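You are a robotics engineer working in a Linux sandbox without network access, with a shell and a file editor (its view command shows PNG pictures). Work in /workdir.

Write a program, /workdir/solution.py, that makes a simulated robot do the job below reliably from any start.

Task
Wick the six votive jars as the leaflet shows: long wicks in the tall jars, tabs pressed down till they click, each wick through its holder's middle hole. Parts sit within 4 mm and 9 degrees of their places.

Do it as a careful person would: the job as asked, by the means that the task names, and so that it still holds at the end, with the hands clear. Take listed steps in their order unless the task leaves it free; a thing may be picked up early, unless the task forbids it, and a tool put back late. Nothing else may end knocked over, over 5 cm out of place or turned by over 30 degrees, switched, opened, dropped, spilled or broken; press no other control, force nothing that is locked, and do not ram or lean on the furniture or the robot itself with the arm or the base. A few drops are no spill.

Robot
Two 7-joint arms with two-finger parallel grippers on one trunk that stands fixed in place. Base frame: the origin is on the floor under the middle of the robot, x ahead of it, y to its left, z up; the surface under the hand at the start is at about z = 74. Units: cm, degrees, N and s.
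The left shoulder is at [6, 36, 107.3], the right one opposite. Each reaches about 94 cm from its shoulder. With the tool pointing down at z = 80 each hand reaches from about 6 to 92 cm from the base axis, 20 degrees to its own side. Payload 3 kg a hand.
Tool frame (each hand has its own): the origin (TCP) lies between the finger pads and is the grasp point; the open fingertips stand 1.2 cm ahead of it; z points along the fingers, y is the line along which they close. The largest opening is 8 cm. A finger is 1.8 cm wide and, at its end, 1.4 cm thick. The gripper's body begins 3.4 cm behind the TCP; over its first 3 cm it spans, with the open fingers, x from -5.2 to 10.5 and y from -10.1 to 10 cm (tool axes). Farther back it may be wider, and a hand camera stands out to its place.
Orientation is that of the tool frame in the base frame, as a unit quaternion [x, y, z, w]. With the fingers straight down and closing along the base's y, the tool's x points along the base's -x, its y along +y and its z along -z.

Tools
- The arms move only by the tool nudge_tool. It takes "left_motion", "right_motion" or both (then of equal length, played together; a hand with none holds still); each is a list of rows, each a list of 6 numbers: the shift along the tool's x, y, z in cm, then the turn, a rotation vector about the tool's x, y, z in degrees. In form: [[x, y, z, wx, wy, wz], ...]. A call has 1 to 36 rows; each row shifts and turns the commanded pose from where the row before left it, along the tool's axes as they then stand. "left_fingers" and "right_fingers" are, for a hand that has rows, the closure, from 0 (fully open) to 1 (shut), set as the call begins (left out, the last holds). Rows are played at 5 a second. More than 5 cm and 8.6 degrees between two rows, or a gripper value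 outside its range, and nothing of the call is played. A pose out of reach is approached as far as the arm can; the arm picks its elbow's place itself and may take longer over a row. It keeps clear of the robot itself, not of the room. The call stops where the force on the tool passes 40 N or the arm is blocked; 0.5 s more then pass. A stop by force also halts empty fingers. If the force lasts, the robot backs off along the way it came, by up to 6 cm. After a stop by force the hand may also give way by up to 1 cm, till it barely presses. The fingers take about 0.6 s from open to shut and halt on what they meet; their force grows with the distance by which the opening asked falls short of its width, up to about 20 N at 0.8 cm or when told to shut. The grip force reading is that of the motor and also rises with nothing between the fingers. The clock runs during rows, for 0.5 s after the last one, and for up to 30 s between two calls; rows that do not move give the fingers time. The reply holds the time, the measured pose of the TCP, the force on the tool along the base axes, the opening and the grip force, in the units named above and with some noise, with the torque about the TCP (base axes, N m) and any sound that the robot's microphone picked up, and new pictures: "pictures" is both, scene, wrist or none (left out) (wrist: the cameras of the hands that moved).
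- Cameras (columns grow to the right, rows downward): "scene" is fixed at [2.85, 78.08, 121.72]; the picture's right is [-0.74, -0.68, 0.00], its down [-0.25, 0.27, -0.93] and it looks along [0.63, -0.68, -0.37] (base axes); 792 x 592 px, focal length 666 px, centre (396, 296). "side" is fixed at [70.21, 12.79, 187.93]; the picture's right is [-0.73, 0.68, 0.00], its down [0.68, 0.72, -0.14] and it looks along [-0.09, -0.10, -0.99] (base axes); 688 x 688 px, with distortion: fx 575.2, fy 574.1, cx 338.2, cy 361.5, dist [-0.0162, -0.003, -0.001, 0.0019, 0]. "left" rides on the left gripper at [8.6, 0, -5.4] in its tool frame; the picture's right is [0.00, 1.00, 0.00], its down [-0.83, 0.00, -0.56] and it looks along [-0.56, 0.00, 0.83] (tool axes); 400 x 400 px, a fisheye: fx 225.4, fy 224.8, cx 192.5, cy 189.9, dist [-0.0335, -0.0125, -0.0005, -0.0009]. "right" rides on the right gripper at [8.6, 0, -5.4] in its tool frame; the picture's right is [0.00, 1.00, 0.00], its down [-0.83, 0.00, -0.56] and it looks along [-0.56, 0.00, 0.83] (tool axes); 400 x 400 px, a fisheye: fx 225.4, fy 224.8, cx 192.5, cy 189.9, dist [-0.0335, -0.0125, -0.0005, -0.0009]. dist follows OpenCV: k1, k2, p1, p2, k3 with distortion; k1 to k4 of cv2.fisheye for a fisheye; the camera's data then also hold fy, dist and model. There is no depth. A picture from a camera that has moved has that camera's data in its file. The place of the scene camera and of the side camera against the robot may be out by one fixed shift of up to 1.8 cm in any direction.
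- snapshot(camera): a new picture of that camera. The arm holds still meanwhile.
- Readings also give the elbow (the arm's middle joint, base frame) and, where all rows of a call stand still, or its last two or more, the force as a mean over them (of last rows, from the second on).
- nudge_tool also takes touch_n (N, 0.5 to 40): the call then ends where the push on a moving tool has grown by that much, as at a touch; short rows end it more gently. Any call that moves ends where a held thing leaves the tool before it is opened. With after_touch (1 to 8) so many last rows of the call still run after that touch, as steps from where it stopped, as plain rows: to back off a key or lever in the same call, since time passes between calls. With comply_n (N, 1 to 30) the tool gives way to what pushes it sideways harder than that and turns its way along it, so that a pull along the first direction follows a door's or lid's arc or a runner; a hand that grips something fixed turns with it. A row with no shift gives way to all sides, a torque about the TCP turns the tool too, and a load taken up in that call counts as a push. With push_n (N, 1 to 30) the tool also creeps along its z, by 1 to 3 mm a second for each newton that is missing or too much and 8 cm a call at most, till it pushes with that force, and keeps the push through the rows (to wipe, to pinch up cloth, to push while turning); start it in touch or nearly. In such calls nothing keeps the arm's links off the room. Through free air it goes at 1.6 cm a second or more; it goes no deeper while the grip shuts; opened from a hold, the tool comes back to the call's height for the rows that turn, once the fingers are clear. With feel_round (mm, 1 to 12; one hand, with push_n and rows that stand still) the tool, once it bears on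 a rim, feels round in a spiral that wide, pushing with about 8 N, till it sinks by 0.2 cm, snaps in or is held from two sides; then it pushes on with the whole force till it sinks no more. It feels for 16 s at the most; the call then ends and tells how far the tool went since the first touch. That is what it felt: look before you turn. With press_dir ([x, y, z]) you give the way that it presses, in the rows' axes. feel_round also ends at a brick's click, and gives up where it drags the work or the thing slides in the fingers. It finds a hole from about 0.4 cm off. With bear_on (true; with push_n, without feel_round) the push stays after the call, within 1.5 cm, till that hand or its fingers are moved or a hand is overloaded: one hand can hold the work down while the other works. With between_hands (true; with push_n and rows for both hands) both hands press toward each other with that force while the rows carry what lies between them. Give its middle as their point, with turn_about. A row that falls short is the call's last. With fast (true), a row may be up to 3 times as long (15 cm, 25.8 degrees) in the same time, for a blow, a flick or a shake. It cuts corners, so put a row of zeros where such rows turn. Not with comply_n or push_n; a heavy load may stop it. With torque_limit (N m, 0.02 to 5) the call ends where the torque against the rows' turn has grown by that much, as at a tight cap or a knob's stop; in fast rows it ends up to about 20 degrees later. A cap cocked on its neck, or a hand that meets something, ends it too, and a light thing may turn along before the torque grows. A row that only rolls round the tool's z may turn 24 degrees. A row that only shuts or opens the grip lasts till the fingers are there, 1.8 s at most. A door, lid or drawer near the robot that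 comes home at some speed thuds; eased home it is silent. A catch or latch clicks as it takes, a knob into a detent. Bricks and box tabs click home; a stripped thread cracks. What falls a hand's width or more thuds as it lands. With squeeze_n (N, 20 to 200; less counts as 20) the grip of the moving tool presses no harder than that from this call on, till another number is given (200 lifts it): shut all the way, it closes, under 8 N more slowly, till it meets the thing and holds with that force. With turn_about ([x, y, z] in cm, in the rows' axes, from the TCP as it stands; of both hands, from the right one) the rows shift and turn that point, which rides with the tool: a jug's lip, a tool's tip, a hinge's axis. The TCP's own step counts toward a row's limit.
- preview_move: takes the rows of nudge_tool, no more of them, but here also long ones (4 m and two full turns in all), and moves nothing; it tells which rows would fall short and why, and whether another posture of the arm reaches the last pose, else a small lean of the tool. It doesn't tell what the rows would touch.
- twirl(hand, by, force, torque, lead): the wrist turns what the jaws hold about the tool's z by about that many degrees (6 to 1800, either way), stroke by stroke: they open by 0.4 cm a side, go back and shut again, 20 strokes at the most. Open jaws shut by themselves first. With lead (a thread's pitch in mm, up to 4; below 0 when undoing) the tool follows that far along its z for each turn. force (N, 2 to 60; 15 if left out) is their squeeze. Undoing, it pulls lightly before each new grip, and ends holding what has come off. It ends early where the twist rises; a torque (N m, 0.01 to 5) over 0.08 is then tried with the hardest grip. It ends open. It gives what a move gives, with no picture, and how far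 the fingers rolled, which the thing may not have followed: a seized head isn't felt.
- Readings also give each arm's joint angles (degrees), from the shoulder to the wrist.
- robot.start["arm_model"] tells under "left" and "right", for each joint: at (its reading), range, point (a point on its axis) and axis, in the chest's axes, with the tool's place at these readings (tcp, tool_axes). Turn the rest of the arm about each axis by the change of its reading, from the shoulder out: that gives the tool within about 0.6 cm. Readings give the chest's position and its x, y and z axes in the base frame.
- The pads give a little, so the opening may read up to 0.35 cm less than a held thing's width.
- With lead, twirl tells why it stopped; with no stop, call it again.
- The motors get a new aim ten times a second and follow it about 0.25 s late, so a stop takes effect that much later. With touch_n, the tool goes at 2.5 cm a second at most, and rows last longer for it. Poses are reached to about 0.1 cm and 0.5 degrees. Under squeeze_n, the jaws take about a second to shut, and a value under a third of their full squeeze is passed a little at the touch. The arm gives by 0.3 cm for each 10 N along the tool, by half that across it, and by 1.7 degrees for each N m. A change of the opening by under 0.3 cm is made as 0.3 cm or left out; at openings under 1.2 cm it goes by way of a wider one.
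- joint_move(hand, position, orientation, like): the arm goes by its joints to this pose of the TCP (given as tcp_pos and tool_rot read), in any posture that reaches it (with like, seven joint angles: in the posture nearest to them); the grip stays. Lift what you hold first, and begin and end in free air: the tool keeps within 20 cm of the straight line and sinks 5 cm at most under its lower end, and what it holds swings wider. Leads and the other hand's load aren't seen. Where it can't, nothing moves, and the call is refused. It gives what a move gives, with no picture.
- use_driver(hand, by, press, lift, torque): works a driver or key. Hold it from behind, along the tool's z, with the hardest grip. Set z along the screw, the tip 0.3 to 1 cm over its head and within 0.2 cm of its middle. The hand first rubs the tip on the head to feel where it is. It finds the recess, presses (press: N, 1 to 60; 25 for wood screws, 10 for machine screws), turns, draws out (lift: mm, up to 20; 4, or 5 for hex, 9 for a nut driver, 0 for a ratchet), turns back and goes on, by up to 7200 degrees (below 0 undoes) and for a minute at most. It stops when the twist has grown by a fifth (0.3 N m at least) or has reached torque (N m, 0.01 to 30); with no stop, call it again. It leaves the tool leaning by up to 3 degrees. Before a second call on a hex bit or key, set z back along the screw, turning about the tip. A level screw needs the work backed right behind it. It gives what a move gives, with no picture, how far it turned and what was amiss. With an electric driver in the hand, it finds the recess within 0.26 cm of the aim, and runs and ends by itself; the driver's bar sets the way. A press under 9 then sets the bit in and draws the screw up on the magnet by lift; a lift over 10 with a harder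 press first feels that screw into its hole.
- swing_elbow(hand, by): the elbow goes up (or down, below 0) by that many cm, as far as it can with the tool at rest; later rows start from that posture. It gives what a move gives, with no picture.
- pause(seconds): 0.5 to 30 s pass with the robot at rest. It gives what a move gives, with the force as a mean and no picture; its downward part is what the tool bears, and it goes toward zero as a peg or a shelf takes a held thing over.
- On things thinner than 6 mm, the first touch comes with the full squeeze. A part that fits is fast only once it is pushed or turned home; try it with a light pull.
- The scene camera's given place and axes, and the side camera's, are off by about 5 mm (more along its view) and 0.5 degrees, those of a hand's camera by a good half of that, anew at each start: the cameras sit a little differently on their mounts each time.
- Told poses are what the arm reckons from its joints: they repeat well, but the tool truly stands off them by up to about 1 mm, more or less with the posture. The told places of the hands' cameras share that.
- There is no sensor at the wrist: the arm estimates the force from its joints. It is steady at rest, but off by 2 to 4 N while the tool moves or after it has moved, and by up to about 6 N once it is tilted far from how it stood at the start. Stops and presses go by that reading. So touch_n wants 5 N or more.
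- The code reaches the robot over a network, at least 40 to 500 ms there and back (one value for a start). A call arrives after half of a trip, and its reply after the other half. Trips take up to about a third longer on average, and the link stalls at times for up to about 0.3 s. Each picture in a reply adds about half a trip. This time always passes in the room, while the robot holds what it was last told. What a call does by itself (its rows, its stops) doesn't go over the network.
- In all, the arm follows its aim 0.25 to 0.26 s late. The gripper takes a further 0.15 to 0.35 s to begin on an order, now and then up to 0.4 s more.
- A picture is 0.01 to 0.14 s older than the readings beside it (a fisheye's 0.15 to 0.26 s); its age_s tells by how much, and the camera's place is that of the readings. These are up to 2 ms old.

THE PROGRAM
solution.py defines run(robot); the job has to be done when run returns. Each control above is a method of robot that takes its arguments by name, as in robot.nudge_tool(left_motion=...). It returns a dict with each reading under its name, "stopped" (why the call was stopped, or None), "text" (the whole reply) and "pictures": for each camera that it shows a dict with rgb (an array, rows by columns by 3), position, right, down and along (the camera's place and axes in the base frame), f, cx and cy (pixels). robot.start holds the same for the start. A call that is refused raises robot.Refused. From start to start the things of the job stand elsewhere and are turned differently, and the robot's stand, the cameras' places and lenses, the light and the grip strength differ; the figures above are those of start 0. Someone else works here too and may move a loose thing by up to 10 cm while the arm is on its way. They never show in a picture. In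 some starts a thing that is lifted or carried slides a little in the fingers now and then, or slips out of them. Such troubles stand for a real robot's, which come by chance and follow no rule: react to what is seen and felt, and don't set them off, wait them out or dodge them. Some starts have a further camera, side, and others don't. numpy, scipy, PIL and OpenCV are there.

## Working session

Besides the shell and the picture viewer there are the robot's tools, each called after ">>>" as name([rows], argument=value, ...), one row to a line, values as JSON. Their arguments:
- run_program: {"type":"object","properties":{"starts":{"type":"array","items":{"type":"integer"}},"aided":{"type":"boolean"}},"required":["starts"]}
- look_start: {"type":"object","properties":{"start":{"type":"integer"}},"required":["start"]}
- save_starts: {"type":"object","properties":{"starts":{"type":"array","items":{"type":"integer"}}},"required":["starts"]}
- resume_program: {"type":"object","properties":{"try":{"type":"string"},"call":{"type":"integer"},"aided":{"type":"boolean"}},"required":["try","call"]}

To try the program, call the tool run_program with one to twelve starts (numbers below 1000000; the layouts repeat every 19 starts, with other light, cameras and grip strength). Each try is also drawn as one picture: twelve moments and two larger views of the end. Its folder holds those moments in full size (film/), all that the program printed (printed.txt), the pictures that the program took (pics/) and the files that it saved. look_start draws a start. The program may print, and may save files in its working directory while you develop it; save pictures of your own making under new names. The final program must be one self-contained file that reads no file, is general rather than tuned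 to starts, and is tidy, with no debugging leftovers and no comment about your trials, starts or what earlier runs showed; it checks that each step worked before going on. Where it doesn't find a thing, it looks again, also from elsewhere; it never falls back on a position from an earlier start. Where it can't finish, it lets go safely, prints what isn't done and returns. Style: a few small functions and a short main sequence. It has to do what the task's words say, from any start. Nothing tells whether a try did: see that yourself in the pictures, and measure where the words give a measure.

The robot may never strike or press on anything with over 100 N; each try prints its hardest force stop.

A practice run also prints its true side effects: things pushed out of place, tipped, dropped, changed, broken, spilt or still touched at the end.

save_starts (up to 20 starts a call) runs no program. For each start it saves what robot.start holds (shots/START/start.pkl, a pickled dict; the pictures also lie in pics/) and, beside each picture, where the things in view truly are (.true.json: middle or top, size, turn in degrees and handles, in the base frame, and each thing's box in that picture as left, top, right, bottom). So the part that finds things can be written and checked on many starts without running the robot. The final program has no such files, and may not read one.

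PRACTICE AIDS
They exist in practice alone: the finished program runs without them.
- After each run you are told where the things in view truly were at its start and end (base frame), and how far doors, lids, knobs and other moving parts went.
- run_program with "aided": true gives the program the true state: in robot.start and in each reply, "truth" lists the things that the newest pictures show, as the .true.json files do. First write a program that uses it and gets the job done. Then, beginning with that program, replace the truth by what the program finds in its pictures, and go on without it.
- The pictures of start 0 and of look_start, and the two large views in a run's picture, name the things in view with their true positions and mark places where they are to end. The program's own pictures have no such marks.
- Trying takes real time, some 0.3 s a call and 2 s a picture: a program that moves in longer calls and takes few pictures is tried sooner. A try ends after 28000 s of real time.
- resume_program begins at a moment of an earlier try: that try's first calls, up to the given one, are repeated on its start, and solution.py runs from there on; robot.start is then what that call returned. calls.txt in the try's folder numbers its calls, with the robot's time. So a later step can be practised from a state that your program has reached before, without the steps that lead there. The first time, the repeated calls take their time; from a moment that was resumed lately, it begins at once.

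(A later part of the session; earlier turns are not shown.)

>>> run_program(starts=[46,49,50,51,52,54,55,56,57,58,59,60], aided=true)

```text
start 46: the program ran to its end; ended at 472 s after 255 calls; force stops 0; side effects: pour holder is still touched; picture: runs/014_start46/film.png
truly, at the start (base frame, cm): pouring board middle [55.7, 21.5, 75.1], turned -92.0 degrees; tall votive jar middle [38.9, 18.5, 77.9], turned -20.0 degrees; small wick holder middle [47.3, 1.5, 76.5], turned -13.0 degrees; tall votive jar middle [56.9, 45.9, 77.9], turned 111.0 degrees; small wick holder middle [46.3, -2.7, 76.5], turned -13.0 degrees; tall votive jar middle [73.4, 61.7, 77.9], turned -52.0 degrees; small wick holder middle [45.3, -6.9, 76.5], turned -13.0 degrees; short votive jar middle [50.9, 57.9, 76.7], turned 65.0 degrees; small wick holder middle [44.3, -11.1, 76.5], turned -13.0 degrees; short votive jar middle [40.7, 42.5, 76.7], turned 48.0 degrees; small wick holder middle [43.3, -15.3, 76.5], turned -13.0 degrees; short votive jar middle [40.3, 58.1, 76.7], turned 174.0 degrees; small wick holder middle [42.3, -19.5, 76.5], turned -13.0 degrees; long wick middle [64.2, -6.9, 79.7], turned 76.0 degrees; long wick middle [63.3, -10.8, 79.7], turned 76.0 degrees; long wick middle [62.3, -14.7, 79.7], turned 76.0 degrees
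truly, at the end (base frame, cm): pouring board middle [55.7, 21.5, 75.1], turned -92.0 degrees; tall votive jar middle [60.3, 11.4, 78.9], turned -20.0 degrees; small wick holder middle [47.3, 1.5, 76.5], turned -13.0 degrees; tall votive jar middle [60.6, 21.3, 78.9], turned 83.0 degrees; small wick holder middle [60.8, 31.4, 83.0], turned -2.0 degrees; tall votive jar middle [60.9, 31.3, 78.9], turned -68.0 degrees; small wick holder middle [45.3, -6.9, 76.5], turned -13.0 degrees; short votive jar middle [50.7, 21.8, 77.7], turned 19.0 degrees; small wick holder middle [44.3, -11.1, 76.5], turned -13.0 degrees; short votive jar middle [50.3, 11.7, 77.7], turned 3.0 degrees; small wick holder middle [43.3, -15.3, 76.5], turned -13.0 degrees; short votive jar middle [50.9, 31.7, 77.7], turned 143.0 degrees; small wick holder middle [42.3, -19.5, 76.5], turned -13.0 degrees; long wick middle [60.9, 31.3, 80.5], turned 107.0 degrees; long wick middle [60.6, 21.3, 80.5], turned 94.0 degrees; long wick middle [60.3, 11.4, 80.5], turned 86.0 degrees
CRASH  File "solution.py", line 1363, in thread_holder
    if arm.lower(pose[2], 5, step=0.4) < 0.5:
       ~~~~~~~~~^^^^^^^^^^^^^^^^^^^^^^
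  File "solution.py", line 1645, in g
    if after: after(r, *a, **k)
              ~~~~~^^^^^^^^^^^^
TypeError: <lambda>() got an unexpected keyword argument 'step'

VERDICT 6 bad; calls 255 clock 472

start 49: the program ran to its end; ended at 610 s after 274 calls; force stops 0; side effects: pour holder is still touched; picture: runs/014_start49/film.png
truly, at the start (base frame, cm): pouring board middle [58.9, 19.7, 75.1], turned -94.0 degrees; tall votive jar middle [47.2, 43.8, 77.9], turned 159.0 degrees; small wick holder middle [51.1, -1.7, 76.5], turned -3.0 degrees; tall votive jar middle [78.7, 53.1, 77.9], turned -56.0 degrees; small wick holder middle [50.9, -6.0, 76.5], turned -3.0 degrees; tall votive jar middle [49.2, 66.6, 77.9], turned -46.0 degrees; small wick holder middle [50.6, -10.3, 76.5], turned -3.0 degrees; short votive jar middle [73.1, 63.2, 76.7], turned 21.0 degrees; small wick holder middle [50.3, -14.6, 76.5], turned -3.0 degrees; short votive jar middle [61.6, 68.1, 76.7], turned -123.0 degrees; small wick holder middle [50.1, -18.9, 76.5], turned -3.0 degrees; short votive jar middle [55.5, 53.5, 76.7], turned 32.0 degrees; small wick holder middle [49.8, -23.2, 76.5], turned -3.0 degrees; long wick middle [70.5, -6.8, 79.7], turned 79.0 degrees; long wick middle [69.7, -10.7, 79.7], turned 79.0 degrees; long wick middle [68.9, -14.7, 79.7], turned 79.0 degrees
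truly, at the end (base frame, cm): pouring board middle [58.9, 19.7, 75.1], turned -94.0 degrees; tall votive jar middle [63.0, 9.3, 78.9], turned 115.0 degrees; small wick holder middle [51.1, -1.7, 76.5], turned -3.0 degrees; tall votive jar middle [63.8, 19.4, 78.9], turned -72.0 degrees; small wick holder middle [64.6, 29.3, 83.0], turned -3.0 degrees; tall votive jar middle [64.6, 29.3, 78.9], turned -75.0 degrees; small wick holder middle [50.6, -10.3, 76.5], turned -3.0 degrees; short votive jar middle [53.8, 20.1, 77.7], turned -8.0 degrees; small wick holder middle [50.3, -14.6, 76.5], turned -3.0 degrees; short votive jar middle [54.6, 30.1, 77.7], turned -153.0 degrees; small wick holder middle [50.1, -18.9, 76.5], turned -3.0 degrees; short votive jar middle [53.0, 10.1, 77.7], turned -13.0 degrees; small wick holder middle [49.8, -23.2, 76.5], turned -3.0 degrees; long wick middle [64.6, 29.3, 80.5], turned 94.0 degrees; long wick middle [63.8, 19.4, 80.5], turned 95.0 degrees; long wick middle [63.0, 9.3, 80.5], turned 95.0 degrees
SB a tall jar isn't where it 
CRASH  File "solution.py", line 1363, in thread_holder
    if arm.lower(pose[2], 5, step=0.4) < 0.5:
       ~~~~~~~~~^^^^^^^^^^^^^^^^^^^^^^
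  File "solution.py", line 1645, in g
    if after: after(r, *a, **k)
              ~~~~~^^^^^^^^^^^^
TypeError: <lambda>() got an unexpected keyword argument 'step'

VERDICT 6 bad; calls 274 clock 610

start 50: the program ran to its end; ended at 527 s after 272 calls; force stops 0; side effects: pour holder is still touched; picture: runs/014_start50/film.png
truly, at the start (base frame, cm): pouring board middle [62.9, 26.0, 75.1], turned 5.0 degrees; tall votive jar middle [74.6, 44.4, 77.9], turned 101.0 degrees; small wick holder middle [58.7, 7.2, 76.5], turned -17.0 degrees; tall votive jar middle [65.2, 54.5, 77.9], turned -16.0 degrees; small wick holder middle [57.5, 3.1, 76.5], turned -17.0 degrees; tall votive jar middle [59.1, 67.4, 77.9], turned 1.0 degrees; small wick holder middle [56.2, -1.1, 76.5], turned -17.0 degrees; short votive jar middle [62.4, 75.5, 76.7], turned 76.0 degrees; small wick holder middle [55.0, -5.2, 76.5], turned -17.0 degrees; short votive jar middle [74.8, 66.7, 76.7], turned 72.0 degrees; small wick holder middle [53.7, -9.3, 76.5], turned -17.0 degrees; short votive jar middle [51.7, 77.5, 76.7], turned 41.0 degrees; small wick holder middle [52.5, -13.4, 76.5], turned -17.0 degrees; long wick middle [74.7, 6.0, 79.7], turned 86.0 degrees; long wick middle [74.4, 2.0, 79.7], turned 86.0 degrees; long wick middle [74.1, -2.0, 79.7], turned 86.0 degrees
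truly, at the end (base frame, cm): pouring board middle [62.9, 26.0, 75.1], turned 5.0 degrees; tall votive jar middle [53.4, 20.1, 78.9], turned 86.0 degrees; small wick holder middle [72.3, 32.0, 80.6], turned -85.0 degrees; tall votive jar middle [63.3, 21.0, 78.9], turned -45.0 degrees; small wick holder middle [57.5, 3.1, 76.5], turned -17.0 degrees; tall votive jar middle [73.2, 21.9, 78.9], turned -44.0 degrees; small wick holder middle [56.2, -1.1, 76.5], turned -17.0 degrees; short votive jar middle [62.3, 30.9, 77.7], turned -14.0 degrees; small wick holder middle [55.0, -5.2, 76.5], turned -17.0 degrees; short votive jar middle [52.4, 30.0, 77.7], turned 12.0 degrees; small wick holder middle [53.7, -9.3, 76.5], turned -17.0 degrees; short votive jar middle [72.3, 31.9, 77.7], turned 34.0 degrees; small wick holder middle [52.5, -13.4, 76.5], turned -17.0 degrees; long wick middle [53.4, 20.1, 80.5], turned 93.0 degrees; long wick middle [63.3, 21.0, 80.5], turned 100.0 degrees; long wick middle [73.2, 21.9, 80.5], turned 101.0 degrees
SB a short jar isn't where it
CRASH  File "solution.py", line 1363, in thread_holder
    if arm.lower(pose[2], 5, step=0.4) < 0.5:
       ~~~~~~~~~^^^^^^^^^^^^^^^^^^^^^^
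  File "solution.py", line 1645, in g
    if after: after(r, *a, **k)
              ~~~~~^^^^^^^^^^^^
TypeError: <lambda>() got an unexpected keyword argument 'step'

VERDICT 6 bad; calls 272 clock 527

start 51: the program ran to its end; ended at 618 s after 314 calls; force stops 0; side effects: pour holder is still touched; picture: runs/014_start51/film.png
truly, at the start (base frame, cm): pouring board middle [68.7, 21.6, 75.1], turned 6.0 degrees; tall votive jar middle [67.3, 51.1, 77.9], turned -178.0 degrees; small wick holder middle [59.3, -1.2, 76.5], turned 12.0 degrees; tall votive jar middle [84.1, 51.3, 77.9], turned 91.0 degrees; small wick holder middle [60.2, -5.4, 76.5], turned 12.0 degrees; tall votive jar middle [61.6, 42.3, 77.9], turned 53.0 degrees; small wick holder middle [61.1, -9.6, 76.5], turned 12.0 degrees; short votive jar middle [77.1, 70.7, 76.7], turned -64.0 degrees; small wick holder middle [62.0, -13.8, 76.5], turned 12.0 degrees; short votive jar middle [52.8, 52.4, 76.7], turned 47.0 degrees; small wick holder middle [62.9, -18.0, 76.5], turned 12.0 degrees; short votive jar middle [74.8, 41.4, 76.7], turned 88.0 degrees; small wick holder middle [63.9, -22.2, 76.5], turned 12.0 degrees; long wick middle [77.7, -5.7, 79.7], turned 102.0 degrees; long wick middle [78.6, -9.6, 79.7], turned 102.0 degrees; long wick middle [79.4, -13.5, 79.7], turned 102.0 degrees
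truly, at the end (base frame, cm): pouring board middle [68.7, 21.5, 75.1], turned 6.0 degrees; tall votive jar middle [79.2, 17.7, 78.9], turned 153.0 degrees; small wick holder middle [77.9, 27.3, 80.7], turned -84.0 degrees; tall votive jar middle [69.3, 16.5, 78.9], turned 62.0 degrees; small wick holder middle [60.2, -5.4, 76.5], turned 12.0 degrees; tall votive jar middle [59.4, 15.4, 78.9], turned 37.0 degrees; small wick holder middle [61.1, -9.6, 76.5], turned 12.0 degrees; short votive jar middle [68.2, 26.4, 77.7], turned -147.0 degrees; small wick holder middle [62.0, -13.8, 76.5], turned 12.0 degrees; short votive jar middle [78.0, 27.6, 77.7], turned 78.0 degrees; small wick holder middle [62.9, -18.0, 76.5], turned 12.0 degrees; short votive jar middle [58.2, 25.3, 77.7], turned 41.0 degrees; small wick holder middle [63.9, -22.2, 76.5], turned 12.0 degrees; long wick middle [69.3, 16.5, 80.5], turned 117.0 degrees; long wick middle [59.4, 15.4, 80.5], turned 114.0 degrees; long wick middle [79.2, 17.7, 80.5], turned 100.0 degrees
SB a short jar has moved.
CRASH  File "solution.py", line 1363, in thread_holder
    if arm.lower(pose[2], 5, step=0.4) < 0.5:
       ~~~~~~~~~^^^^^^^^^^^^^^^^^^^^^^
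  File "solution.py", line 1645, in g
    if after: after(r, *a, **k)
              ~~~~~^^^^^^^^^^^^
TypeError: <lambda>() got an unexpected keyword argument 'step'

VERDICT 6 bad; calls 314 clock 618

start 52: the program ran to its end; ended at 732 s after 309 calls; force stops 0; side effects: pour holder is still touched; picture: runs/014_start52/film.png
truly, at the start (base frame, cm): pouring board middle [56.6, 18.2, 75.1], turned 179.0 degrees; tall votive jar middle [47.9, 46.6, 77.9], turned 162.0 degrees; small wick holder middle [53.4, 2.6, 76.5], turned -17.0 degrees; tall votive jar middle [58.1, 61.1, 77.9], turned -30.0 degrees; small wick holder middle [52.2, -1.5, 76.5], turned -17.0 degrees; tall votive jar middle [60.9, 72.3, 77.9], turned -108.0 degrees; small wick holder middle [50.9, -5.6, 76.5], turned -17.0 degrees; short votive jar middle [51.0, 33.1, 76.7], turned 93.0 degrees; small wick holder middle [49.7, -9.7, 76.5], turned -17.0 degrees; short votive jar middle [65.5, 47.1, 76.7], turned 97.0 degrees; small wick holder middle [48.4, -13.8, 76.5], turned -17.0 degrees; short votive jar middle [45.7, 61.5, 76.7], turned 57.0 degrees; small wick holder middle [47.2, -17.9, 76.5], turned -17.0 degrees; long wick middle [77.8, 1.7, 79.7], turned 64.0 degrees; long wick middle [76.0, -1.9, 79.7], turned 64.0 degrees; long wick middle [74.3, -5.5, 79.7], turned 64.0 degrees
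truly, at the end (base frame, cm): pouring board middle [56.6, 18.2, 75.1], turned 179.0 degrees; tall votive jar middle [66.5, 13.1, 78.9], turned 142.0 degrees; small wick holder middle [53.4, 2.6, 76.5], turned -17.0 degrees; tall votive jar middle [46.5, 13.3, 78.9], turned -89.0 degrees; small wick holder middle [66.5, 23.0, 80.6], turned -92.0 degrees; tall votive jar middle [56.5, 13.1, 78.9], turned -150.0 degrees; small wick holder middle [50.9, -5.6, 76.5], turned -17.0 degrees; short votive jar middle [66.5, 23.2, 77.7], turned 47.0 degrees; small wick holder middle [49.7, -9.7, 76.5], turned -17.0 degrees; short votive jar middle [46.6, 23.2, 77.7], turned 35.0 degrees; small wick holder middle [48.4, -13.8, 76.5], turned -17.0 degrees; short votive jar middle [56.6, 23.1, 77.7], turned -18.0 degrees; small wick holder middle [47.2, -17.9, 76.5], turned -17.0 degrees; long wick middle [66.5, 13.1, 80.5], turned 65.0 degrees; long wick middle [46.5, 13.3, 80.5], turned 66.0 degrees; long wick middle [56.5, 13.1, 80.5], turned 73.0 degrees
SB a part slipped out of the 
SB a tall jar isn't where it 
CRASH  File "solution.py", line 1363, in thread_holder
    if arm.lower(pose[2], 5, step=0.4) < 0.5:
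       ~~~~~~~~~^^^^^^^^^^^^^^^^^^^^^^
  File "solution.py", line 1645, in g
    if after: after(r, *a, **k)
              ~~~~~^^^^^^^^^^^^
TypeError: <lambda>() got an unexpected keyword argument 'step'

VERDICT 6 bad; calls 309 clock 732

start 54: the program ran to its end; ended at 496 s after 262 calls; force stops 0; side effects: pour holder is still touched; picture: runs/014_start54/film.png
truly, at the start (base frame, cm): pouring board middle [48.7, 18.2, 75.1], turned -177.0 degrees; tall votive jar middle [64.8, 59.1, 77.9], turned 178.0 degrees; small wick holder middle [43.0, -2.9, 76.5], turned -9.0 degrees; tall votive jar middle [56.4, 52.6, 77.9], turned 180.0 degrees; small wick holder middle [42.3, -7.2, 76.5], turned -9.0 degrees; tall votive jar middle [58.0, 40.7, 77.9], turned 176.0 degrees; small wick holder middle [41.6, -11.4, 76.5], turned -9.0 degrees; short votive jar middle [38.7, 39.5, 76.7], turned 128.0 degrees; small wick holder middle [40.9, -15.7, 76.5], turned -9.0 degrees; short votive jar middle [35.0, 50.9, 76.7], turned 60.0 degrees; small wick holder middle [40.2, -19.9, 76.5], turned -9.0 degrees; short votive jar middle [48.5, 65.0, 76.7], turned 118.0 degrees; small wick holder middle [39.6, -24.1, 76.5], turned -9.0 degrees; long wick middle [64.5, -5.6, 79.7], turned 82.0 degrees; long wick middle [63.9, -9.6, 79.7], turned 82.0 degrees; long wick middle [63.3, -13.5, 79.7], turned 82.0 degrees
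truly, at the end (base frame, cm): pouring board middle [48.7, 18.2, 75.1], turned -177.0 degrees; tall votive jar middle [49.0, 13.1, 78.9], turned 134.0 degrees; small wick holder middle [58.3, 23.5, 80.6], turned -87.0 degrees; tall votive jar middle [58.9, 13.7, 78.9], turned 150.0 degrees; small wick holder middle [42.3, -7.2, 76.5], turned -9.0 degrees; tall votive jar middle [38.9, 12.8, 78.9], turned 143.0 degrees; small wick holder middle [41.6, -11.4, 76.5], turned -9.0 degrees; short votive jar middle [38.5, 22.6, 77.7], turned 81.0 degrees; small wick holder middle [40.9, -15.7, 76.5], turned -9.0 degrees; short votive jar middle [48.4, 23.1, 77.7], turned -14.0 degrees; small wick holder middle [40.2, -19.9, 76.5], turned -9.0 degrees; short votive jar middle [58.4, 23.6, 77.7], turned 43.0 degrees; small wick holder middle [39.6, -24.1, 76.5], turned -9.0 degrees; long wick middle [38.9, 12.8, 80.5], turned 82.0 degrees; long wick middle [49.0, 13.1, 80.5], turned 82.0 degrees; long wick middle [58.9, 13.7, 80.5], turned 94.0 degrees
CRASH  File "solution.py", line 1363, in thread_holder
    if arm.lower(pose[2], 5, step=0.4) < 0.5:
       ~~~~~~~~~^^^^^^^^^^^^^^^^^^^^^^
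  File "solution.py", line 1645, in g
    if after: after(r, *a, **k)
              ~~~~~^^^^^^^^^^^^
TypeError: <lambda>() got an unexpected keyword argument 'step'

VERDICT 6 bad; calls 262 clock 496

start 55: the program ran to its end; ended at 591 s after 256 calls; force stops 0; side effects: pour holder is still touched; picture: runs/014_start55/film.png
truly, at the start (base frame, cm): pouring board middle [59.1, 17.4, 75.1], turned -91.0 degrees; tall votive jar middle [58.7, 41.1, 77.9], turned 7.0 degrees; small wick holder middle [48.9, -2.8, 76.5], turned 0.0 degrees; tall votive jar middle [81.6, 39.3, 77.9], turned -22.0 degrees; small wick holder middle [49.0, -7.1, 76.5], turned 0.0 degrees; tall votive jar middle [42.0, 54.1, 77.9], turned -134.0 degrees; small wick holder middle [49.0, -11.4, 76.5], turned 0.0 degrees; short votive jar middle [40.2, 40.7, 76.7], turned -143.0 degrees; small wick holder middle [49.0, -15.7, 76.5], turned 0.0 degrees; short votive jar middle [39.2, 28.5, 76.7], turned 51.0 degrees; small wick holder middle [49.1, -20.0, 76.5], turned 0.0 degrees; short votive jar middle [59.8, 51.6, 76.7], turned 171.0 degrees; small wick holder middle [49.1, -24.3, 76.5], turned 0.0 degrees; long wick middle [60.8, -5.8, 79.7], turned 104.0 degrees; long wick middle [61.8, -9.7, 79.7], turned 104.0 degrees; long wick middle [62.8, -13.6, 79.7], turned 104.0 degrees
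truly, at the end (base frame, cm): pouring board middle [59.1, 17.4, 75.1], turned -91.0 degrees; tall votive jar middle [63.8, 7.4, 78.9], turned -23.0 degrees; small wick holder middle [48.9, -2.8, 76.5], turned 0.0 degrees; tall votive jar middle [64.0, 17.4, 78.9], turned -37.0 degrees; small wick holder middle [64.0, 27.3, 83.0], turned -1.0 degrees; tall votive jar middle [64.1, 27.4, 78.9], turned -164.0 degrees; small wick holder middle [49.0, -11.4, 76.5], turned 0.0 degrees; short votive jar middle [53.9, 17.5, 77.7], turned -158.0 degrees; small wick holder middle [49.0, -15.7, 76.5], turned 0.0 degrees; short votive jar middle [53.9, 7.6, 77.7], turned 35.0 degrees; small wick holder middle [49.1, -20.0, 76.5], turned 0.0 degrees; short votive jar middle [54.2, 27.6, 77.7], turned 141.0 degrees; small wick holder middle [49.1, -24.3, 76.5], turned 0.0 degrees; long wick middle [64.1, 27.4, 80.5], turned 120.0 degrees; long wick middle [64.0, 17.4, 80.5], turned 119.0 degrees; long wick middle [63.8, 7.4, 80.5], turned 128.0 degrees
CRASH  File "solution.py", line 1363, in thread_holder
    if arm.lower(pose[2], 5, step=0.4) < 0.5:
       ~~~~~~~~~^^^^^^^^^^^^^^^^^^^^^^
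  File "solution.py", line 1645, in g
    if after: after(r, *a, **k)
              ~~~~~^^^^^^^^^^^^
TypeError: <lambda>() got an unexpected keyword argument 'step'

VERDICT 6 bad; calls 256 clock 591

start 56: the program ran to its end; ended at 564 s after 291 calls; force stops 1, the hardest at 40 N; side effects: pour holder is still touched; picture: runs/014_start56/film.png
truly, at the start (base frame, cm): pouring board middle [62.8, 26.5, 75.1], turned -177.0 degrees; tall votive jar middle [80.4, 59.2, 77.9], turned 132.0 degrees; small wick holder middle [60.7, 8.6, 76.5], turned 3.0 degrees; tall votive jar middle [67.2, 81.2, 77.9], turned -167.0 degrees; small wick holder middle [60.9, 4.3, 76.5], turned 3.0 degrees; tall votive jar middle [87.4, 68.5, 77.9], turned -2.0 degrees; small wick holder middle [61.1, 0.0, 76.5], turned 3.0 degrees; short votive jar middle [69.9, 50.7, 76.7], turned -6.0 degrees; small wick holder middle [61.3, -4.3, 76.5], turned 3.0 degrees; short votive jar middle [51.4, 67.1, 76.7], turned -20.0 degrees; small wick holder middle [61.5, -8.6, 76.5], turned 3.0 degrees; short votive jar middle [52.2, 51.2, 76.7], turned -72.0 degrees; small wick holder middle [61.8, -12.9, 76.5], turned 3.0 degrees; long wick middle [75.6, 9.9, 79.7], turned 80.0 degrees; long wick middle [74.9, 5.9, 79.7], turned 80.0 degrees; long wick middle [74.3, 2.0, 79.7], turned 80.0 degrees
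truly, at the end (base frame, cm): pouring board middle [62.8, 26.5, 75.1], turned -177.0 degrees; tall votive jar middle [53.0, 21.0, 78.9], turned 101.0 degrees; small wick holder middle [60.7, 8.6, 76.5], turned 3.0 degrees; tall votive jar middle [62.9, 21.5, 78.9], turned 148.0 degrees; small wick holder middle [72.4, 31.9, 80.4], turned -87.0 degrees; tall votive jar middle [72.9, 21.9, 78.9], turned -46.0 degrees; small wick holder middle [61.1, 0.0, 76.5], turned 3.0 degrees; short votive jar middle [62.4, 31.5, 77.7], turned -65.0 degrees; small wick holder middle [61.3, -4.3, 76.5], turned 3.0 degrees; short votive jar middle [72.5, 32.0, 77.7], turned -80.0 degrees; small wick holder middle [61.5, -8.6, 76.5], turned 3.0 degrees; short votive jar middle [52.4, 31.0, 77.7], turned -132.0 degrees; small wick holder middle [61.8, -12.9, 76.5], turned 3.0 degrees; long wick middle [53.0, 21.0, 80.5], turned 103.0 degrees; long wick middle [62.9, 21.5, 80.5], turned 107.0 degrees; long wick middle [72.9, 21.9, 80.5], turned 98.0 degrees
SB the arm was stopped on its
SB a short jar isn't where it
CRASH  File "solution.py", line 1363, in thread_holder
    if arm.lower(pose[2], 5, step=0.4) < 0.5:
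       ~~~~~~~~~^^^^^^^^^^^^^^^^^^^^^^
  File "solution.py", line 1645, in g
    if after: after(r, *a, **k)
              ~~~~~^^^^^^^^^^^^
TypeError: <lambda>() got an unexpected keyword argument 'step'

VERDICT 6 bad; calls 291 clock 564

start 57: the program ran to its end; ended at 590 s after 280 calls; force stops 0; side effects: pour holder is still touched; picture: runs/014_start57/film.png
truly, at the start (base frame, cm): pouring board middle [61.1, 7.4, 75.1], turned 8.0 degrees; tall votive jar middle [78.5, 30.0, 77.9], turned 34.0 degrees; small wick holder middle [55.7, -15.7, 76.5], turned 22.0 degrees; tall votive jar middle [81.9, 49.4, 77.9], turned 106.0 degrees; small wick holder middle [57.3, -19.7, 76.5], turned 22.0 degrees; tall votive jar middle [61.6, 27.4, 77.9], turned -28.0 degrees; small wick holder middle [58.9, -23.7, 76.5], turned 22.0 degrees; short votive jar middle [68.2, 51.4, 76.7], turned 51.0 degrees; small wick holder middle [60.6, -27.6, 76.5], turned 22.0 degrees; short votive jar middle [71.2, 39.5, 76.7], turned 2.0 degrees; small wick holder middle [62.2, -31.6, 76.5], turned 22.0 degrees; short votive jar middle [51.4, 27.8, 76.7], turned -93.0 degrees; small wick holder middle [63.8, -35.6, 76.5], turned 22.0 degrees; long wick middle [78.1, -13.1, 79.7], turned 81.0 degrees; long wick middle [77.4, -17.1, 79.7], turned 81.0 degrees; long wick middle [76.8, -21.0, 79.7], turned 81.0 degrees
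truly, at the end (base frame, cm): pouring board middle [61.1, 7.4, 75.1], turned 8.0 degrees; tall votive jar middle [61.8, 2.4, 78.9], turned 4.0 degrees; small wick holder middle [70.3, 14.0, 80.6], turned -81.0 degrees; tall votive jar middle [71.7, 4.0, 78.9], turned 62.0 degrees; small wick holder middle [57.3, -19.7, 76.5], turned 22.0 degrees; tall votive jar middle [51.9, 1.0, 78.9], turned -43.0 degrees; small wick holder middle [58.9, -23.7, 76.5], turned 22.0 degrees; short votive jar middle [70.3, 13.9, 77.7], turned 6.0 degrees; small wick holder middle [60.6, -27.6, 76.5], turned 22.0 degrees; short votive jar middle [60.3, 12.3, 77.7], turned -19.0 degrees; small wick holder middle [62.2, -31.6, 76.5], turned 22.0 degrees; short votive jar middle [50.4, 10.9, 77.7], turned -108.0 degrees; small wick holder middle [63.8, -35.6, 76.5], turned 22.0 degrees; long wick middle [51.9, 1.0, 80.5], turned 96.0 degrees; long wick middle [61.8, 2.4, 80.5], turned 96.0 degrees; long wick middle [71.7, 4.0, 80.5], turned 96.0 degrees
SB a part slipped out of the 
CRASH  File "solution.py", line 1363, in thread_holder
    if arm.lower(pose[2], 5, step=0.4) < 0.5:
       ~~~~~~~~~^^^^^^^^^^^^^^^^^^^^^^
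  File "solution.py", line 1645, in g
    if after: after(r, *a, **k)
              ~~~~~^^^^^^^^^^^^
TypeError: <lambda>() got an unexpected keyword argument 'step'

VERDICT 6 bad; calls 280 clock 590

start 58: the program ran to its end; ended at 494 s after 259 calls; force stops 0; side effects: pour holder is still touched; picture: runs/014_start58/film.png
truly, at the start (base frame, cm): pouring board middle [48.3, 23.7, 75.1], turned 6.0 degrees; tall votive jar middle [52.4, 55.3, 77.9], turned 171.0 degrees; small wick holder middle [34.7, 4.9, 76.5], turned 24.0 degrees; tall votive jar middle [57.2, 66.8, 77.9], turned -52.0 degrees; small wick holder middle [36.4, 0.9, 76.5], turned 24.0 degrees; tall votive jar middle [36.1, 57.7, 77.9], turned 144.0 degrees; small wick holder middle [38.1, -3.0, 76.5], turned 24.0 degrees; short votive jar middle [60.9, 49.0, 76.7], turned 83.0 degrees; small wick holder middle [39.9, -7.0, 76.5], turned 24.0 degrees; short votive jar middle [34.5, 43.9, 76.7], turned 174.0 degrees; small wick holder middle [41.6, -10.9, 76.5], turned 24.0 degrees; short votive jar middle [40.6, 75.1, 76.7], turned -126.0 degrees; small wick holder middle [43.3, -14.8, 76.5], turned 24.0 degrees; long wick middle [59.2, -1.1, 79.7], turned 123.0 degrees; long wick middle [61.3, -4.4, 79.7], turned 123.0 degrees; long wick middle [63.5, -7.8, 79.7], turned 123.0 degrees
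truly, at the end (base frame, cm): pouring board middle [48.3, 23.7, 75.1], turned 6.0 degrees; tall votive jar middle [38.8, 17.7, 78.9], turned 127.0 degrees; small wick holder middle [57.5, 29.7, 80.7], turned -85.0 degrees; tall votive jar middle [48.7, 18.8, 78.9], turned -96.0 degrees; small wick holder middle [36.4, 0.9, 76.5], turned 24.0 degrees; tall votive jar middle [58.7, 19.9, 78.9], turned 100.0 degrees; small wick holder middle [38.1, -3.0, 76.5], turned 24.0 degrees; short votive jar middle [37.7, 27.6, 77.7], turned 22.0 degrees; small wick holder middle [39.9, -7.0, 76.5], turned 24.0 degrees; short votive jar middle [47.7, 28.6, 77.7], turned -142.0 degrees; small wick holder middle [41.6, -10.9, 76.5], turned 24.0 degrees; short votive jar middle [57.6, 29.7, 77.7], turned -126.0 degrees; small wick holder middle [43.3, -14.8, 76.5], turned 24.0 degrees; long wick middle [38.8, 17.7, 80.5], turned 122.0 degrees; long wick middle [48.7, 18.8, 80.5], turned 123.0 degrees; long wick middle [58.7, 19.9, 80.5], turned 138.0 degrees
CRASH  File "solution.py", line 1363, in thread_holder
    if arm.lower(pose[2], 5, step=0.4) < 0.5:
       ~~~~~~~~~^^^^^^^^^^^^^^^^^^^^^^
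  File "solution.py", line 1645, in g
    if after: after(r, *a, **k)
              ~~~~~^^^^^^^^^^^^
TypeError: <lambda>() got an unexpected keyword argument 'step'

VERDICT 6 bad; calls 259 clock 494

start 59: the program ran to its end; ended at 538 s after 248 calls; force stops 0; side effects: pour holder is still touched; picture: runs/014_start59/film.png
truly, at the start (base frame, cm): pouring board middle [51.0, 23.5, 75.1], turned -83.0 degrees; tall votive jar middle [51.7, 50.5, 77.9], turned 111.0 degrees; small wick holder middle [40.5, 2.8, 76.5], turned 8.0 degrees; tall votive jar middle [67.3, 64.5, 77.9], turned 137.0 degrees; small wick holder middle [41.1, -1.4, 76.5], turned 8.0 degrees; tall votive jar middle [42.0, 69.1, 77.9], turned 11.0 degrees; small wick holder middle [41.8, -5.7, 76.5], turned 8.0 degrees; short votive jar middle [66.6, 53.6, 76.7], turned -3.0 degrees; small wick holder middle [42.4, -9.9, 76.5], turned 8.0 degrees; short votive jar middle [54.4, 67.2, 76.7], turned -31.0 degrees; small wick holder middle [43.0, -14.2, 76.5], turned 8.0 degrees; short votive jar middle [40.4, 47.2, 76.7], turned 168.0 degrees; small wick holder middle [43.6, -18.4, 76.5], turned 8.0 degrees; long wick middle [61.7, -1.6, 79.7], turned 72.0 degrees; long wick middle [60.4, -5.4, 79.7], turned 72.0 degrees; long wick middle [59.2, -9.2, 79.7], turned 72.0 degrees
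truly, at the end (base frame, cm): pouring board middle [51.0, 23.5, 75.1], turned -83.0 degrees; tall votive jar middle [57.1, 14.1, 78.9], turned 81.0 degrees; small wick holder middle [54.8, 33.8, 83.0], turned 6.0 degrees; tall votive jar middle [56.0, 24.1, 78.9], turned 92.0 degrees; small wick holder middle [41.1, -1.4, 76.5], turned 8.0 degrees; tall votive jar middle [54.8, 33.9, 78.9], turned -33.0 degrees; small wick holder middle [41.8, -5.7, 76.5], turned 8.0 degrees; short votive jar middle [46.1, 22.7, 77.7], turned -32.0 degrees; small wick holder middle [42.4, -9.9, 76.5], turned 8.0 degrees; short votive jar middle [44.9, 32.6, 77.7], turned -60.0 degrees; small wick holder middle [43.0, -14.2, 76.5], turned 8.0 degrees; short votive jar middle [47.3, 12.8, 77.7], turned 138.0 degrees; small wick holder middle [43.6, -18.4, 76.5], turned 8.0 degrees; long wick middle [54.8, 33.9, 80.5], turned 107.0 degrees; long wick middle [56.0, 24.1, 80.5], turned 93.0 degrees; long wick middle [57.1, 14.1, 80.5], turned 87.0 degrees
CRASH  File "solution.py", line 1363, in thread_holder
    if arm.lower(pose[2], 5, step=0.4) < 0.5:
       ~~~~~~~~~^^^^^^^^^^^^^^^^^^^^^^
  File "solution.py", line 1645, in g
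    if after: after(r, *a, **k)
              ~~~~~^^^^^^^^^^^^
TypeError: <lambda>() got an unexpected keyword argument 'step'

VERDICT 6 bad; calls 248 clock 537

start 60: the program ran to its end; ended at 508 s after 261 calls; force stops 0; side effects: pour holder is still touched; picture: runs/014_start60/film.png
truly, at the start (base frame, cm): pouring board middle [63.3, 19.9, 75.1], turned 81.0 degrees; tall votive jar middle [70.3, 54.5, 77.9], turned 154.0 degrees; small wick holder middle [57.6, -0.9, 76.5], turned 11.0 degrees; tall votive jar middle [80.2, 49.6, 77.9], turned 173.0 degrees; small wick holder middle [58.4, -5.1, 76.5], turned 11.0 degrees; tall votive jar middle [87.0, 59.9, 77.9], turned -74.0 degrees; small wick holder middle [59.2, -9.3, 76.5], turned 11.0 degrees; short votive jar middle [57.9, 45.1, 76.7], turned 74.0 degrees; small wick holder middle [60.0, -13.6, 76.5], turned 11.0 degrees; short votive jar middle [54.8, 69.9, 76.7], turned 169.0 degrees; small wick holder middle [60.8, -17.8, 76.5], turned 11.0 degrees; short votive jar middle [68.4, 42.2, 76.7], turned 165.0 degrees; small wick holder middle [61.5, -22.0, 76.5], turned 11.0 degrees; long wick middle [80.6, -3.3, 79.7], turned 100.0 degrees; long wick middle [81.3, -7.3, 79.7], turned 100.0 degrees; long wick middle [81.9, -11.2, 79.7], turned 100.0 degrees
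truly, at the end (base frame, cm): pouring board middle [63.3, 19.9, 75.1], turned 81.0 degrees; tall votive jar middle [68.3, 19.1, 78.9], turned 126.0 degrees; small wick holder middle [57.6, -0.9, 76.5], turned 11.0 degrees; tall votive jar middle [66.6, 9.1, 78.9], turned 143.0 degrees; small wick holder middle [59.9, 30.6, 80.7], turned -8.0 degrees; tall votive jar middle [69.8, 29.0, 78.9], turned -90.0 degrees; small wick holder middle [59.2, -9.3, 76.5], turned 11.0 degrees; short votive jar middle [58.3, 20.6, 77.7], turned 44.0 degrees; small wick holder middle [60.0, -13.6, 76.5], turned 11.0 degrees; short votive jar middle [59.9, 30.5, 77.7], turned 139.0 degrees; small wick holder middle [60.8, -17.8, 76.5], turned 11.0 degrees; short votive jar middle [56.7, 10.8, 77.7], turned 164.0 degrees; small wick holder middle [61.5, -22.0, 76.5], turned 11.0 degrees; long wick middle [69.8, 29.0, 80.5], turned 102.0 degrees; long wick middle [68.3, 19.1, 80.5], turned 115.0 degrees; long wick middle [66.6, 9.1, 80.5], turned 111.0 degrees
CRASH  File "solution.py", line 1363, in thread_holder
    if arm.lower(pose[2], 5, step=0.4) < 0.5:
       ~~~~~~~~~^^^^^^^^^^^^^^^^^^^^^^
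  File "solution.py", line 1645, in g
    if after: after(r, *a, **k)
              ~~~~~^^^^^^^^^^^^
TypeError: <lambda>() got an unexpected keyword argument 'step'

VERDICT 6 bad; calls 261 clock 508
```

```bash
cd /workdir; cat dev/harness.py; wc -l dev/p*.py; cat dev/mk.sh
```

```text
# ================= development harness (not part of the final program)
import pickle as _pk, sys as _sys, time as _time, traceback as _tb
np.set_printoptions(precision=2, suppress=True, linewidth=220)
_LOG = open("log.txt", "w"); _SH = []; _ST = {"truth": None, "clock": 0, "calls": 0, "t0": _time.time()}
def log(*a):
    _LOG.write(f"{_ST['clock']:6.1f} #{_ST['calls']} " + " ".join(map(str, a)) + "\n"); _LOG.flush()
def _name(kind):
    return {"tall jar": "tall", "short jar": "short votive", "long wick": "long", "short wick": "short wick", "holder": "holder", "board": "board"}.get(kind, "?")
def _true(part):
    T = [t for t in _ST["truth"] or [] if _name(part.kind) in t["name"]]
    return min(T, key=lambda t: np.linalg.norm(np.array(t["centre"]) - _mid(part))) if T else None
def _mid(p):
    return p.point([0, 0, -1.1]) if p.kind == "board" else middle(p)
def D(p):
    if p is None: return "None"
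    s = f"<{p.kind} {_mid(p)} y{p.yaw:.0f} l{p.lean:.0f} s{p.score:.2f}"
    t = _true(p)
    if t:
        s += f" | err {_mid(p) - t['centre']}"
        if not is_round(p): s += f" dy{wrap(p.yaw - t['yaw'], 180):.0f}"
        if t["tilt"] or p.lean > 1: s += f" tilt{t['tilt']}"
    return s + ">"
class _Proxy:
    def __init__(s, robot):
        s.r, s.start, s.Refused = robot, robot.start, robot.Refused
        _ST["truth"] = robot.start.get("truth")
    def __getattr__(s, name):
        f = getattr(s.r, name)
        def call(**k):
            _ST["calls"] += 1
            if _ST["calls"] > OPT.get("calls", 900) or _time.time() - _ST["t0"] > OPT.get("wall", 2100): raise KeyboardInterrupt("cap")
            m = [n for n in ("left", "right") if n + "_motion" in k]
            if name == "nudge_tool" and _ST.get("drop") is not None and "touch_n" not in k and any(any(r) for r in k[m[0] + "_motion"]):
                rows = k[m[0] + "_motion"]
                if len(rows) > _ST["drop"]:
                    n = _ST["drop"]; _ST["drop"] = None; log("   DROP")
                    if n: f(**{m[0] + "_motion": rows[:n]})
                    w = _ST["reply"][m[0] + "_gripper_width"]
                    f(**{m[0] + "_motion": [[0] * 3 + list(_RNG.normal(0, 2, 3))] + [[0] * 6] * 3, m[0] + "_fingers": max(0, 1 - (w + 1.6) / 8)})
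                    r = f(**{m[0] + "_motion": [[0, 0, -1, 0, 0, 0]] * 2 + [[0] * 6] * 3})
                    r = f(**{m[0] + "_motion": [[0] * 6] * 4, m[0] + "_fingers": 1})
                    r["stopped"] = "the held thing left the tool"; _ST["reply"] = r
                    if r.get("truth"): _ST["truth"] = r["truth"]
                    return r
                _ST["drop"] -= len(rows)
            if name == "joint_move": log("JOINT", k, _ST["reply"][k["hand"] + "_joint angles"])
            r = f(**k)
            if name == "preview_move":
                if "fall short" in r["text"]: log("   preview short", r["text"][:400].replace("\n", " | "))
                return r
            _ST["clock"] = r.get("clock", _ST["clock"]); _ST["reply"] = r
            if r.get("truth"):
                if _ST["truth"] and len(r["truth"]) != 16: log("   truth has", len(r["truth"]))
                _ST["truth"] = r["truth"]
            ex = [l for l in r["text"].split("\n") if not l.startswith(("left", "right", "chest", "clock", "stopped in row", "truth", "stops so far"))]
            if "out of reach" in r["text"]: ex += [l for l in r["text"].split("\n") if "out of reach" in l]
            if ex or (r["stopped"] and "as much as was asked" not in r["stopped"]): log("   !!", [e[:200] for e in ex], (r["stopped"] or "")[:90])
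            return r
        return call
_RNG = np.random.default_rng(int(_time.time() * 1e6) % 2 ** 31)
def _arm_drop(g):
    kind = family(g.part.kind); share = OPT.get("drops", {}).get(kind, 0)
    if not g.part.stray and g.part.lean < 6 and _RNG.random() < share and _ST.setdefault("drops", 0) < OPT.get("most", 6):
        _ST["drop"] = int(_RNG.integers(2, 13)); _ST["drops"] += 1
def _wrap(owner, name, before=None, after=None):
    get = (lambda: globals()[name]) if owner is None else (lambda: getattr(owner, name))
    f = get()
    def g(*a, **k):
        if before: before(*a, **k)
        r = f(*a, **k)
        if after: after(r, *a, **k)
        return r
    if owner is None: globals()[name] = g
    else: setattr(owner, name, g)
    for key, v in list(FITTING.items()):
        if v is f: FITTING[key] = g
def _caller():
    return "/".join(f.name for f in _tb.extract_stack()[:-3] if f.name not in ("g", "run", "<module>", "supply", "<listcomp>", "call") and "solution" in f.filename)
def _shot(v, arm, *a):
    d = dict(v.picture); d.update(tag=_caller(), cam=arm.name, mount=arm.mount.copy(), gap=arm.gap, call=_ST["calls"], aim=arm.aim.copy(), scene=_ST.get("scene"),
                                  read={a: b for a, b in _ST["reply"].items() if a not in ("pictures", "text")})
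    _SH.append(d); log("   shot", len(_SH) - 1, arm.name, arm.aim, d["tag"])
_wrap(Arm, "look_from", after=_shot)
_wrap(None, "confirm", after=lambda r, v, t, *a: log("   confirm", D(t), "->", D(r)))
_wrap(None, "calibrate", after=lambda r, v, rack: log("calibrate", r, len(v), v[0].mount[:3], np.degrees(v[0].mount[3:])))
_wrap(None, "map_table", after=lambda r, sc, v: log("map", r, *("\n      " + D(t) for t in sc.things()[1:] if t.kind in LENGTH or t.kind == "board")))
_wrap(None, "take_stock", after=lambda r, arms, sc: log("stock", *("\n      " + D(t) for t in sc.things()[1:] if t.kind in LENGTH or t.kind in ("board", "holder"))))
_wrap(None, "pick", before=lambda g: log("PICK", g.arm.name, D(g.part), g.spot, g.pose, "gap", round(g.gap, 2), "skew", g.skew, "cost", round(g.cost, 1)),
      after=lambda r, g: (log("   got", round(g.arm.gap, 2), D(g.arm.held())), _arm_drop(g)))
_wrap(None, "check_load", before=lambda a, v: _ST.update(b=D(a.held())), after=lambda r, a, v: log("   load", _ST["b"], "->", D(a.held())))
_wrap(None, "search", before=lambda a, sc, k, p: (_ST.update(n=len(sc.loose), scene=_dump(sc, Thing(k, p - centre(k), np.eye(3)))), log("SEARCH", k, p, [(t["centre"], t["yaw"], t["tilt"]) for t in _ST["truth"] or [] if _name(k) in t["name"] and apart(t["centre"], p) < 20 and all(np.linalg.norm(t["centre"] - middle(q)) > 0.7 for q in sc.things()[5:])])),
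      after=lambda r, a, sc, k, p: (_ST.update(scene=None), log("SEARCHED", D(sc.loose[-1]) if len(sc.loose) > _ST["n"] else "nothing")))
def _dump(sc, lost):
    t = lambda p: (p.kind, p.pos, p.axes)
    return dict(fixed={k: t(v) for k, v in sc.fixed.items()}, parts=[t(p) for p in sc.things()[len(sc.fixed):]], top=sc.top, lost=t(lost), id=_ST["calls"])
_wrap(None, "likeliest", after=lambda r, *a: log("   likeliest", *("\n        " + D(p) for p in r[:3])))
_wrap(None, "set_down", before=lambda a, g, y: log("SETDOWN", D(g), round(y)))
_wrap(Arm, "lower", after=lambda r, a, h, *x: log("   lower left", round(a.pos[2] - h, 2), np.array(a.reply[a.name + "_wrist_force"]), D(a.held()) if a.load else ""))
_wrap(Arm, "push_down", after=lambda r, a, *x, **k: log("   pushed", x, k, a.pos, a.heard))
for _n in ("seat_jar", "press_wick", "thread_holder"):
    _wrap(None, _n, before=lambda a, st, y: _ST.update(drop=_ST.get("drop")), after=lambda r, a, st, *x, _n=_n: (_ST.update(drop=None), log("DONE", _n)))
_wrap(Arm, "miss", before=lambda a, p, why: log("   miss", a.name, p, why))
_wrap(None, "measure_board", after=lambda r, a: log("board", D(a.scene.fixed["board"])))
_print = print
def print(*a):
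    s = " ".join(map(str, a))
    if s.startswith("Trying again"): log("SETBACK", s[14:]); _print("SB", s[14:40])
    else: log("PRINT", s); _print(s)
def verdict():
    T = _ST["truth"]
    if not T: return
    b = [t for t in T if "board" in t["name"]][0]; B = Thing("board", np.array(b["centre"]), turned(b["yaw"])); bad = []
    P = B.point(POCKETS)
    for t in T:
        c = np.array(t["centre"]); off = apart(P, c).min(); n = t["name"]
        ok = "board" in n or (off < 0.4 and t["tilt"] < 4 and (
            abs(c[2] - 78.9) < .15 if "tall" in n else abs(c[2] - 77.7) < .15 if "short votive" in n else abs(c[2] - 80.5) < .06 if "long" in n
            else min(abs(c[2] - 82.5), abs(c[2] - 80.1)) < .15 and abs(wrap(t["yaw"] - b["yaw"] - 90, 180)) < 6))
        if not ok: bad.append((n, t["centre"], round(off, 2), t["yaw"], t["tilt"]))
    log("VERDICT", bad); print("VERDICT", len(bad), "bad; calls", _ST["calls"], "clock", round(_ST["clock"]))
_run = run
def run(robot):
    try:
        _run(_Proxy(robot))
    except BaseException:
        log(_tb.format_exc()); print("CRASH", _tb.format_exc()[-300:])
    finally:
        verdict(); log("real", round(_time.time() - _ST["t0"]), "cpu", round(_time.process_time()))
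        _pk.dump(_SH, open("shots.pkl", "wb"))
   473 dev/p1.py
   573 dev/p2.py
   525 dev/p3.py
  1571 dev/prog.py
  3142 total
#!/bin/bash
# mk.sh final | mk.sh "OPTIONS dict"
cd /workdir
cat dev/p1.py dev/p2.py dev/p3.py > dev/prog.py
if [ "$1" == final ]; then cp dev/prog.py solution.py; else (cat dev/prog.py; echo; echo "OPT = dict($1)"; cat dev/harness.py) > solution.py; fi
python -c "import ast;ast.parse(open('/workdir/solution.py').read())"
```

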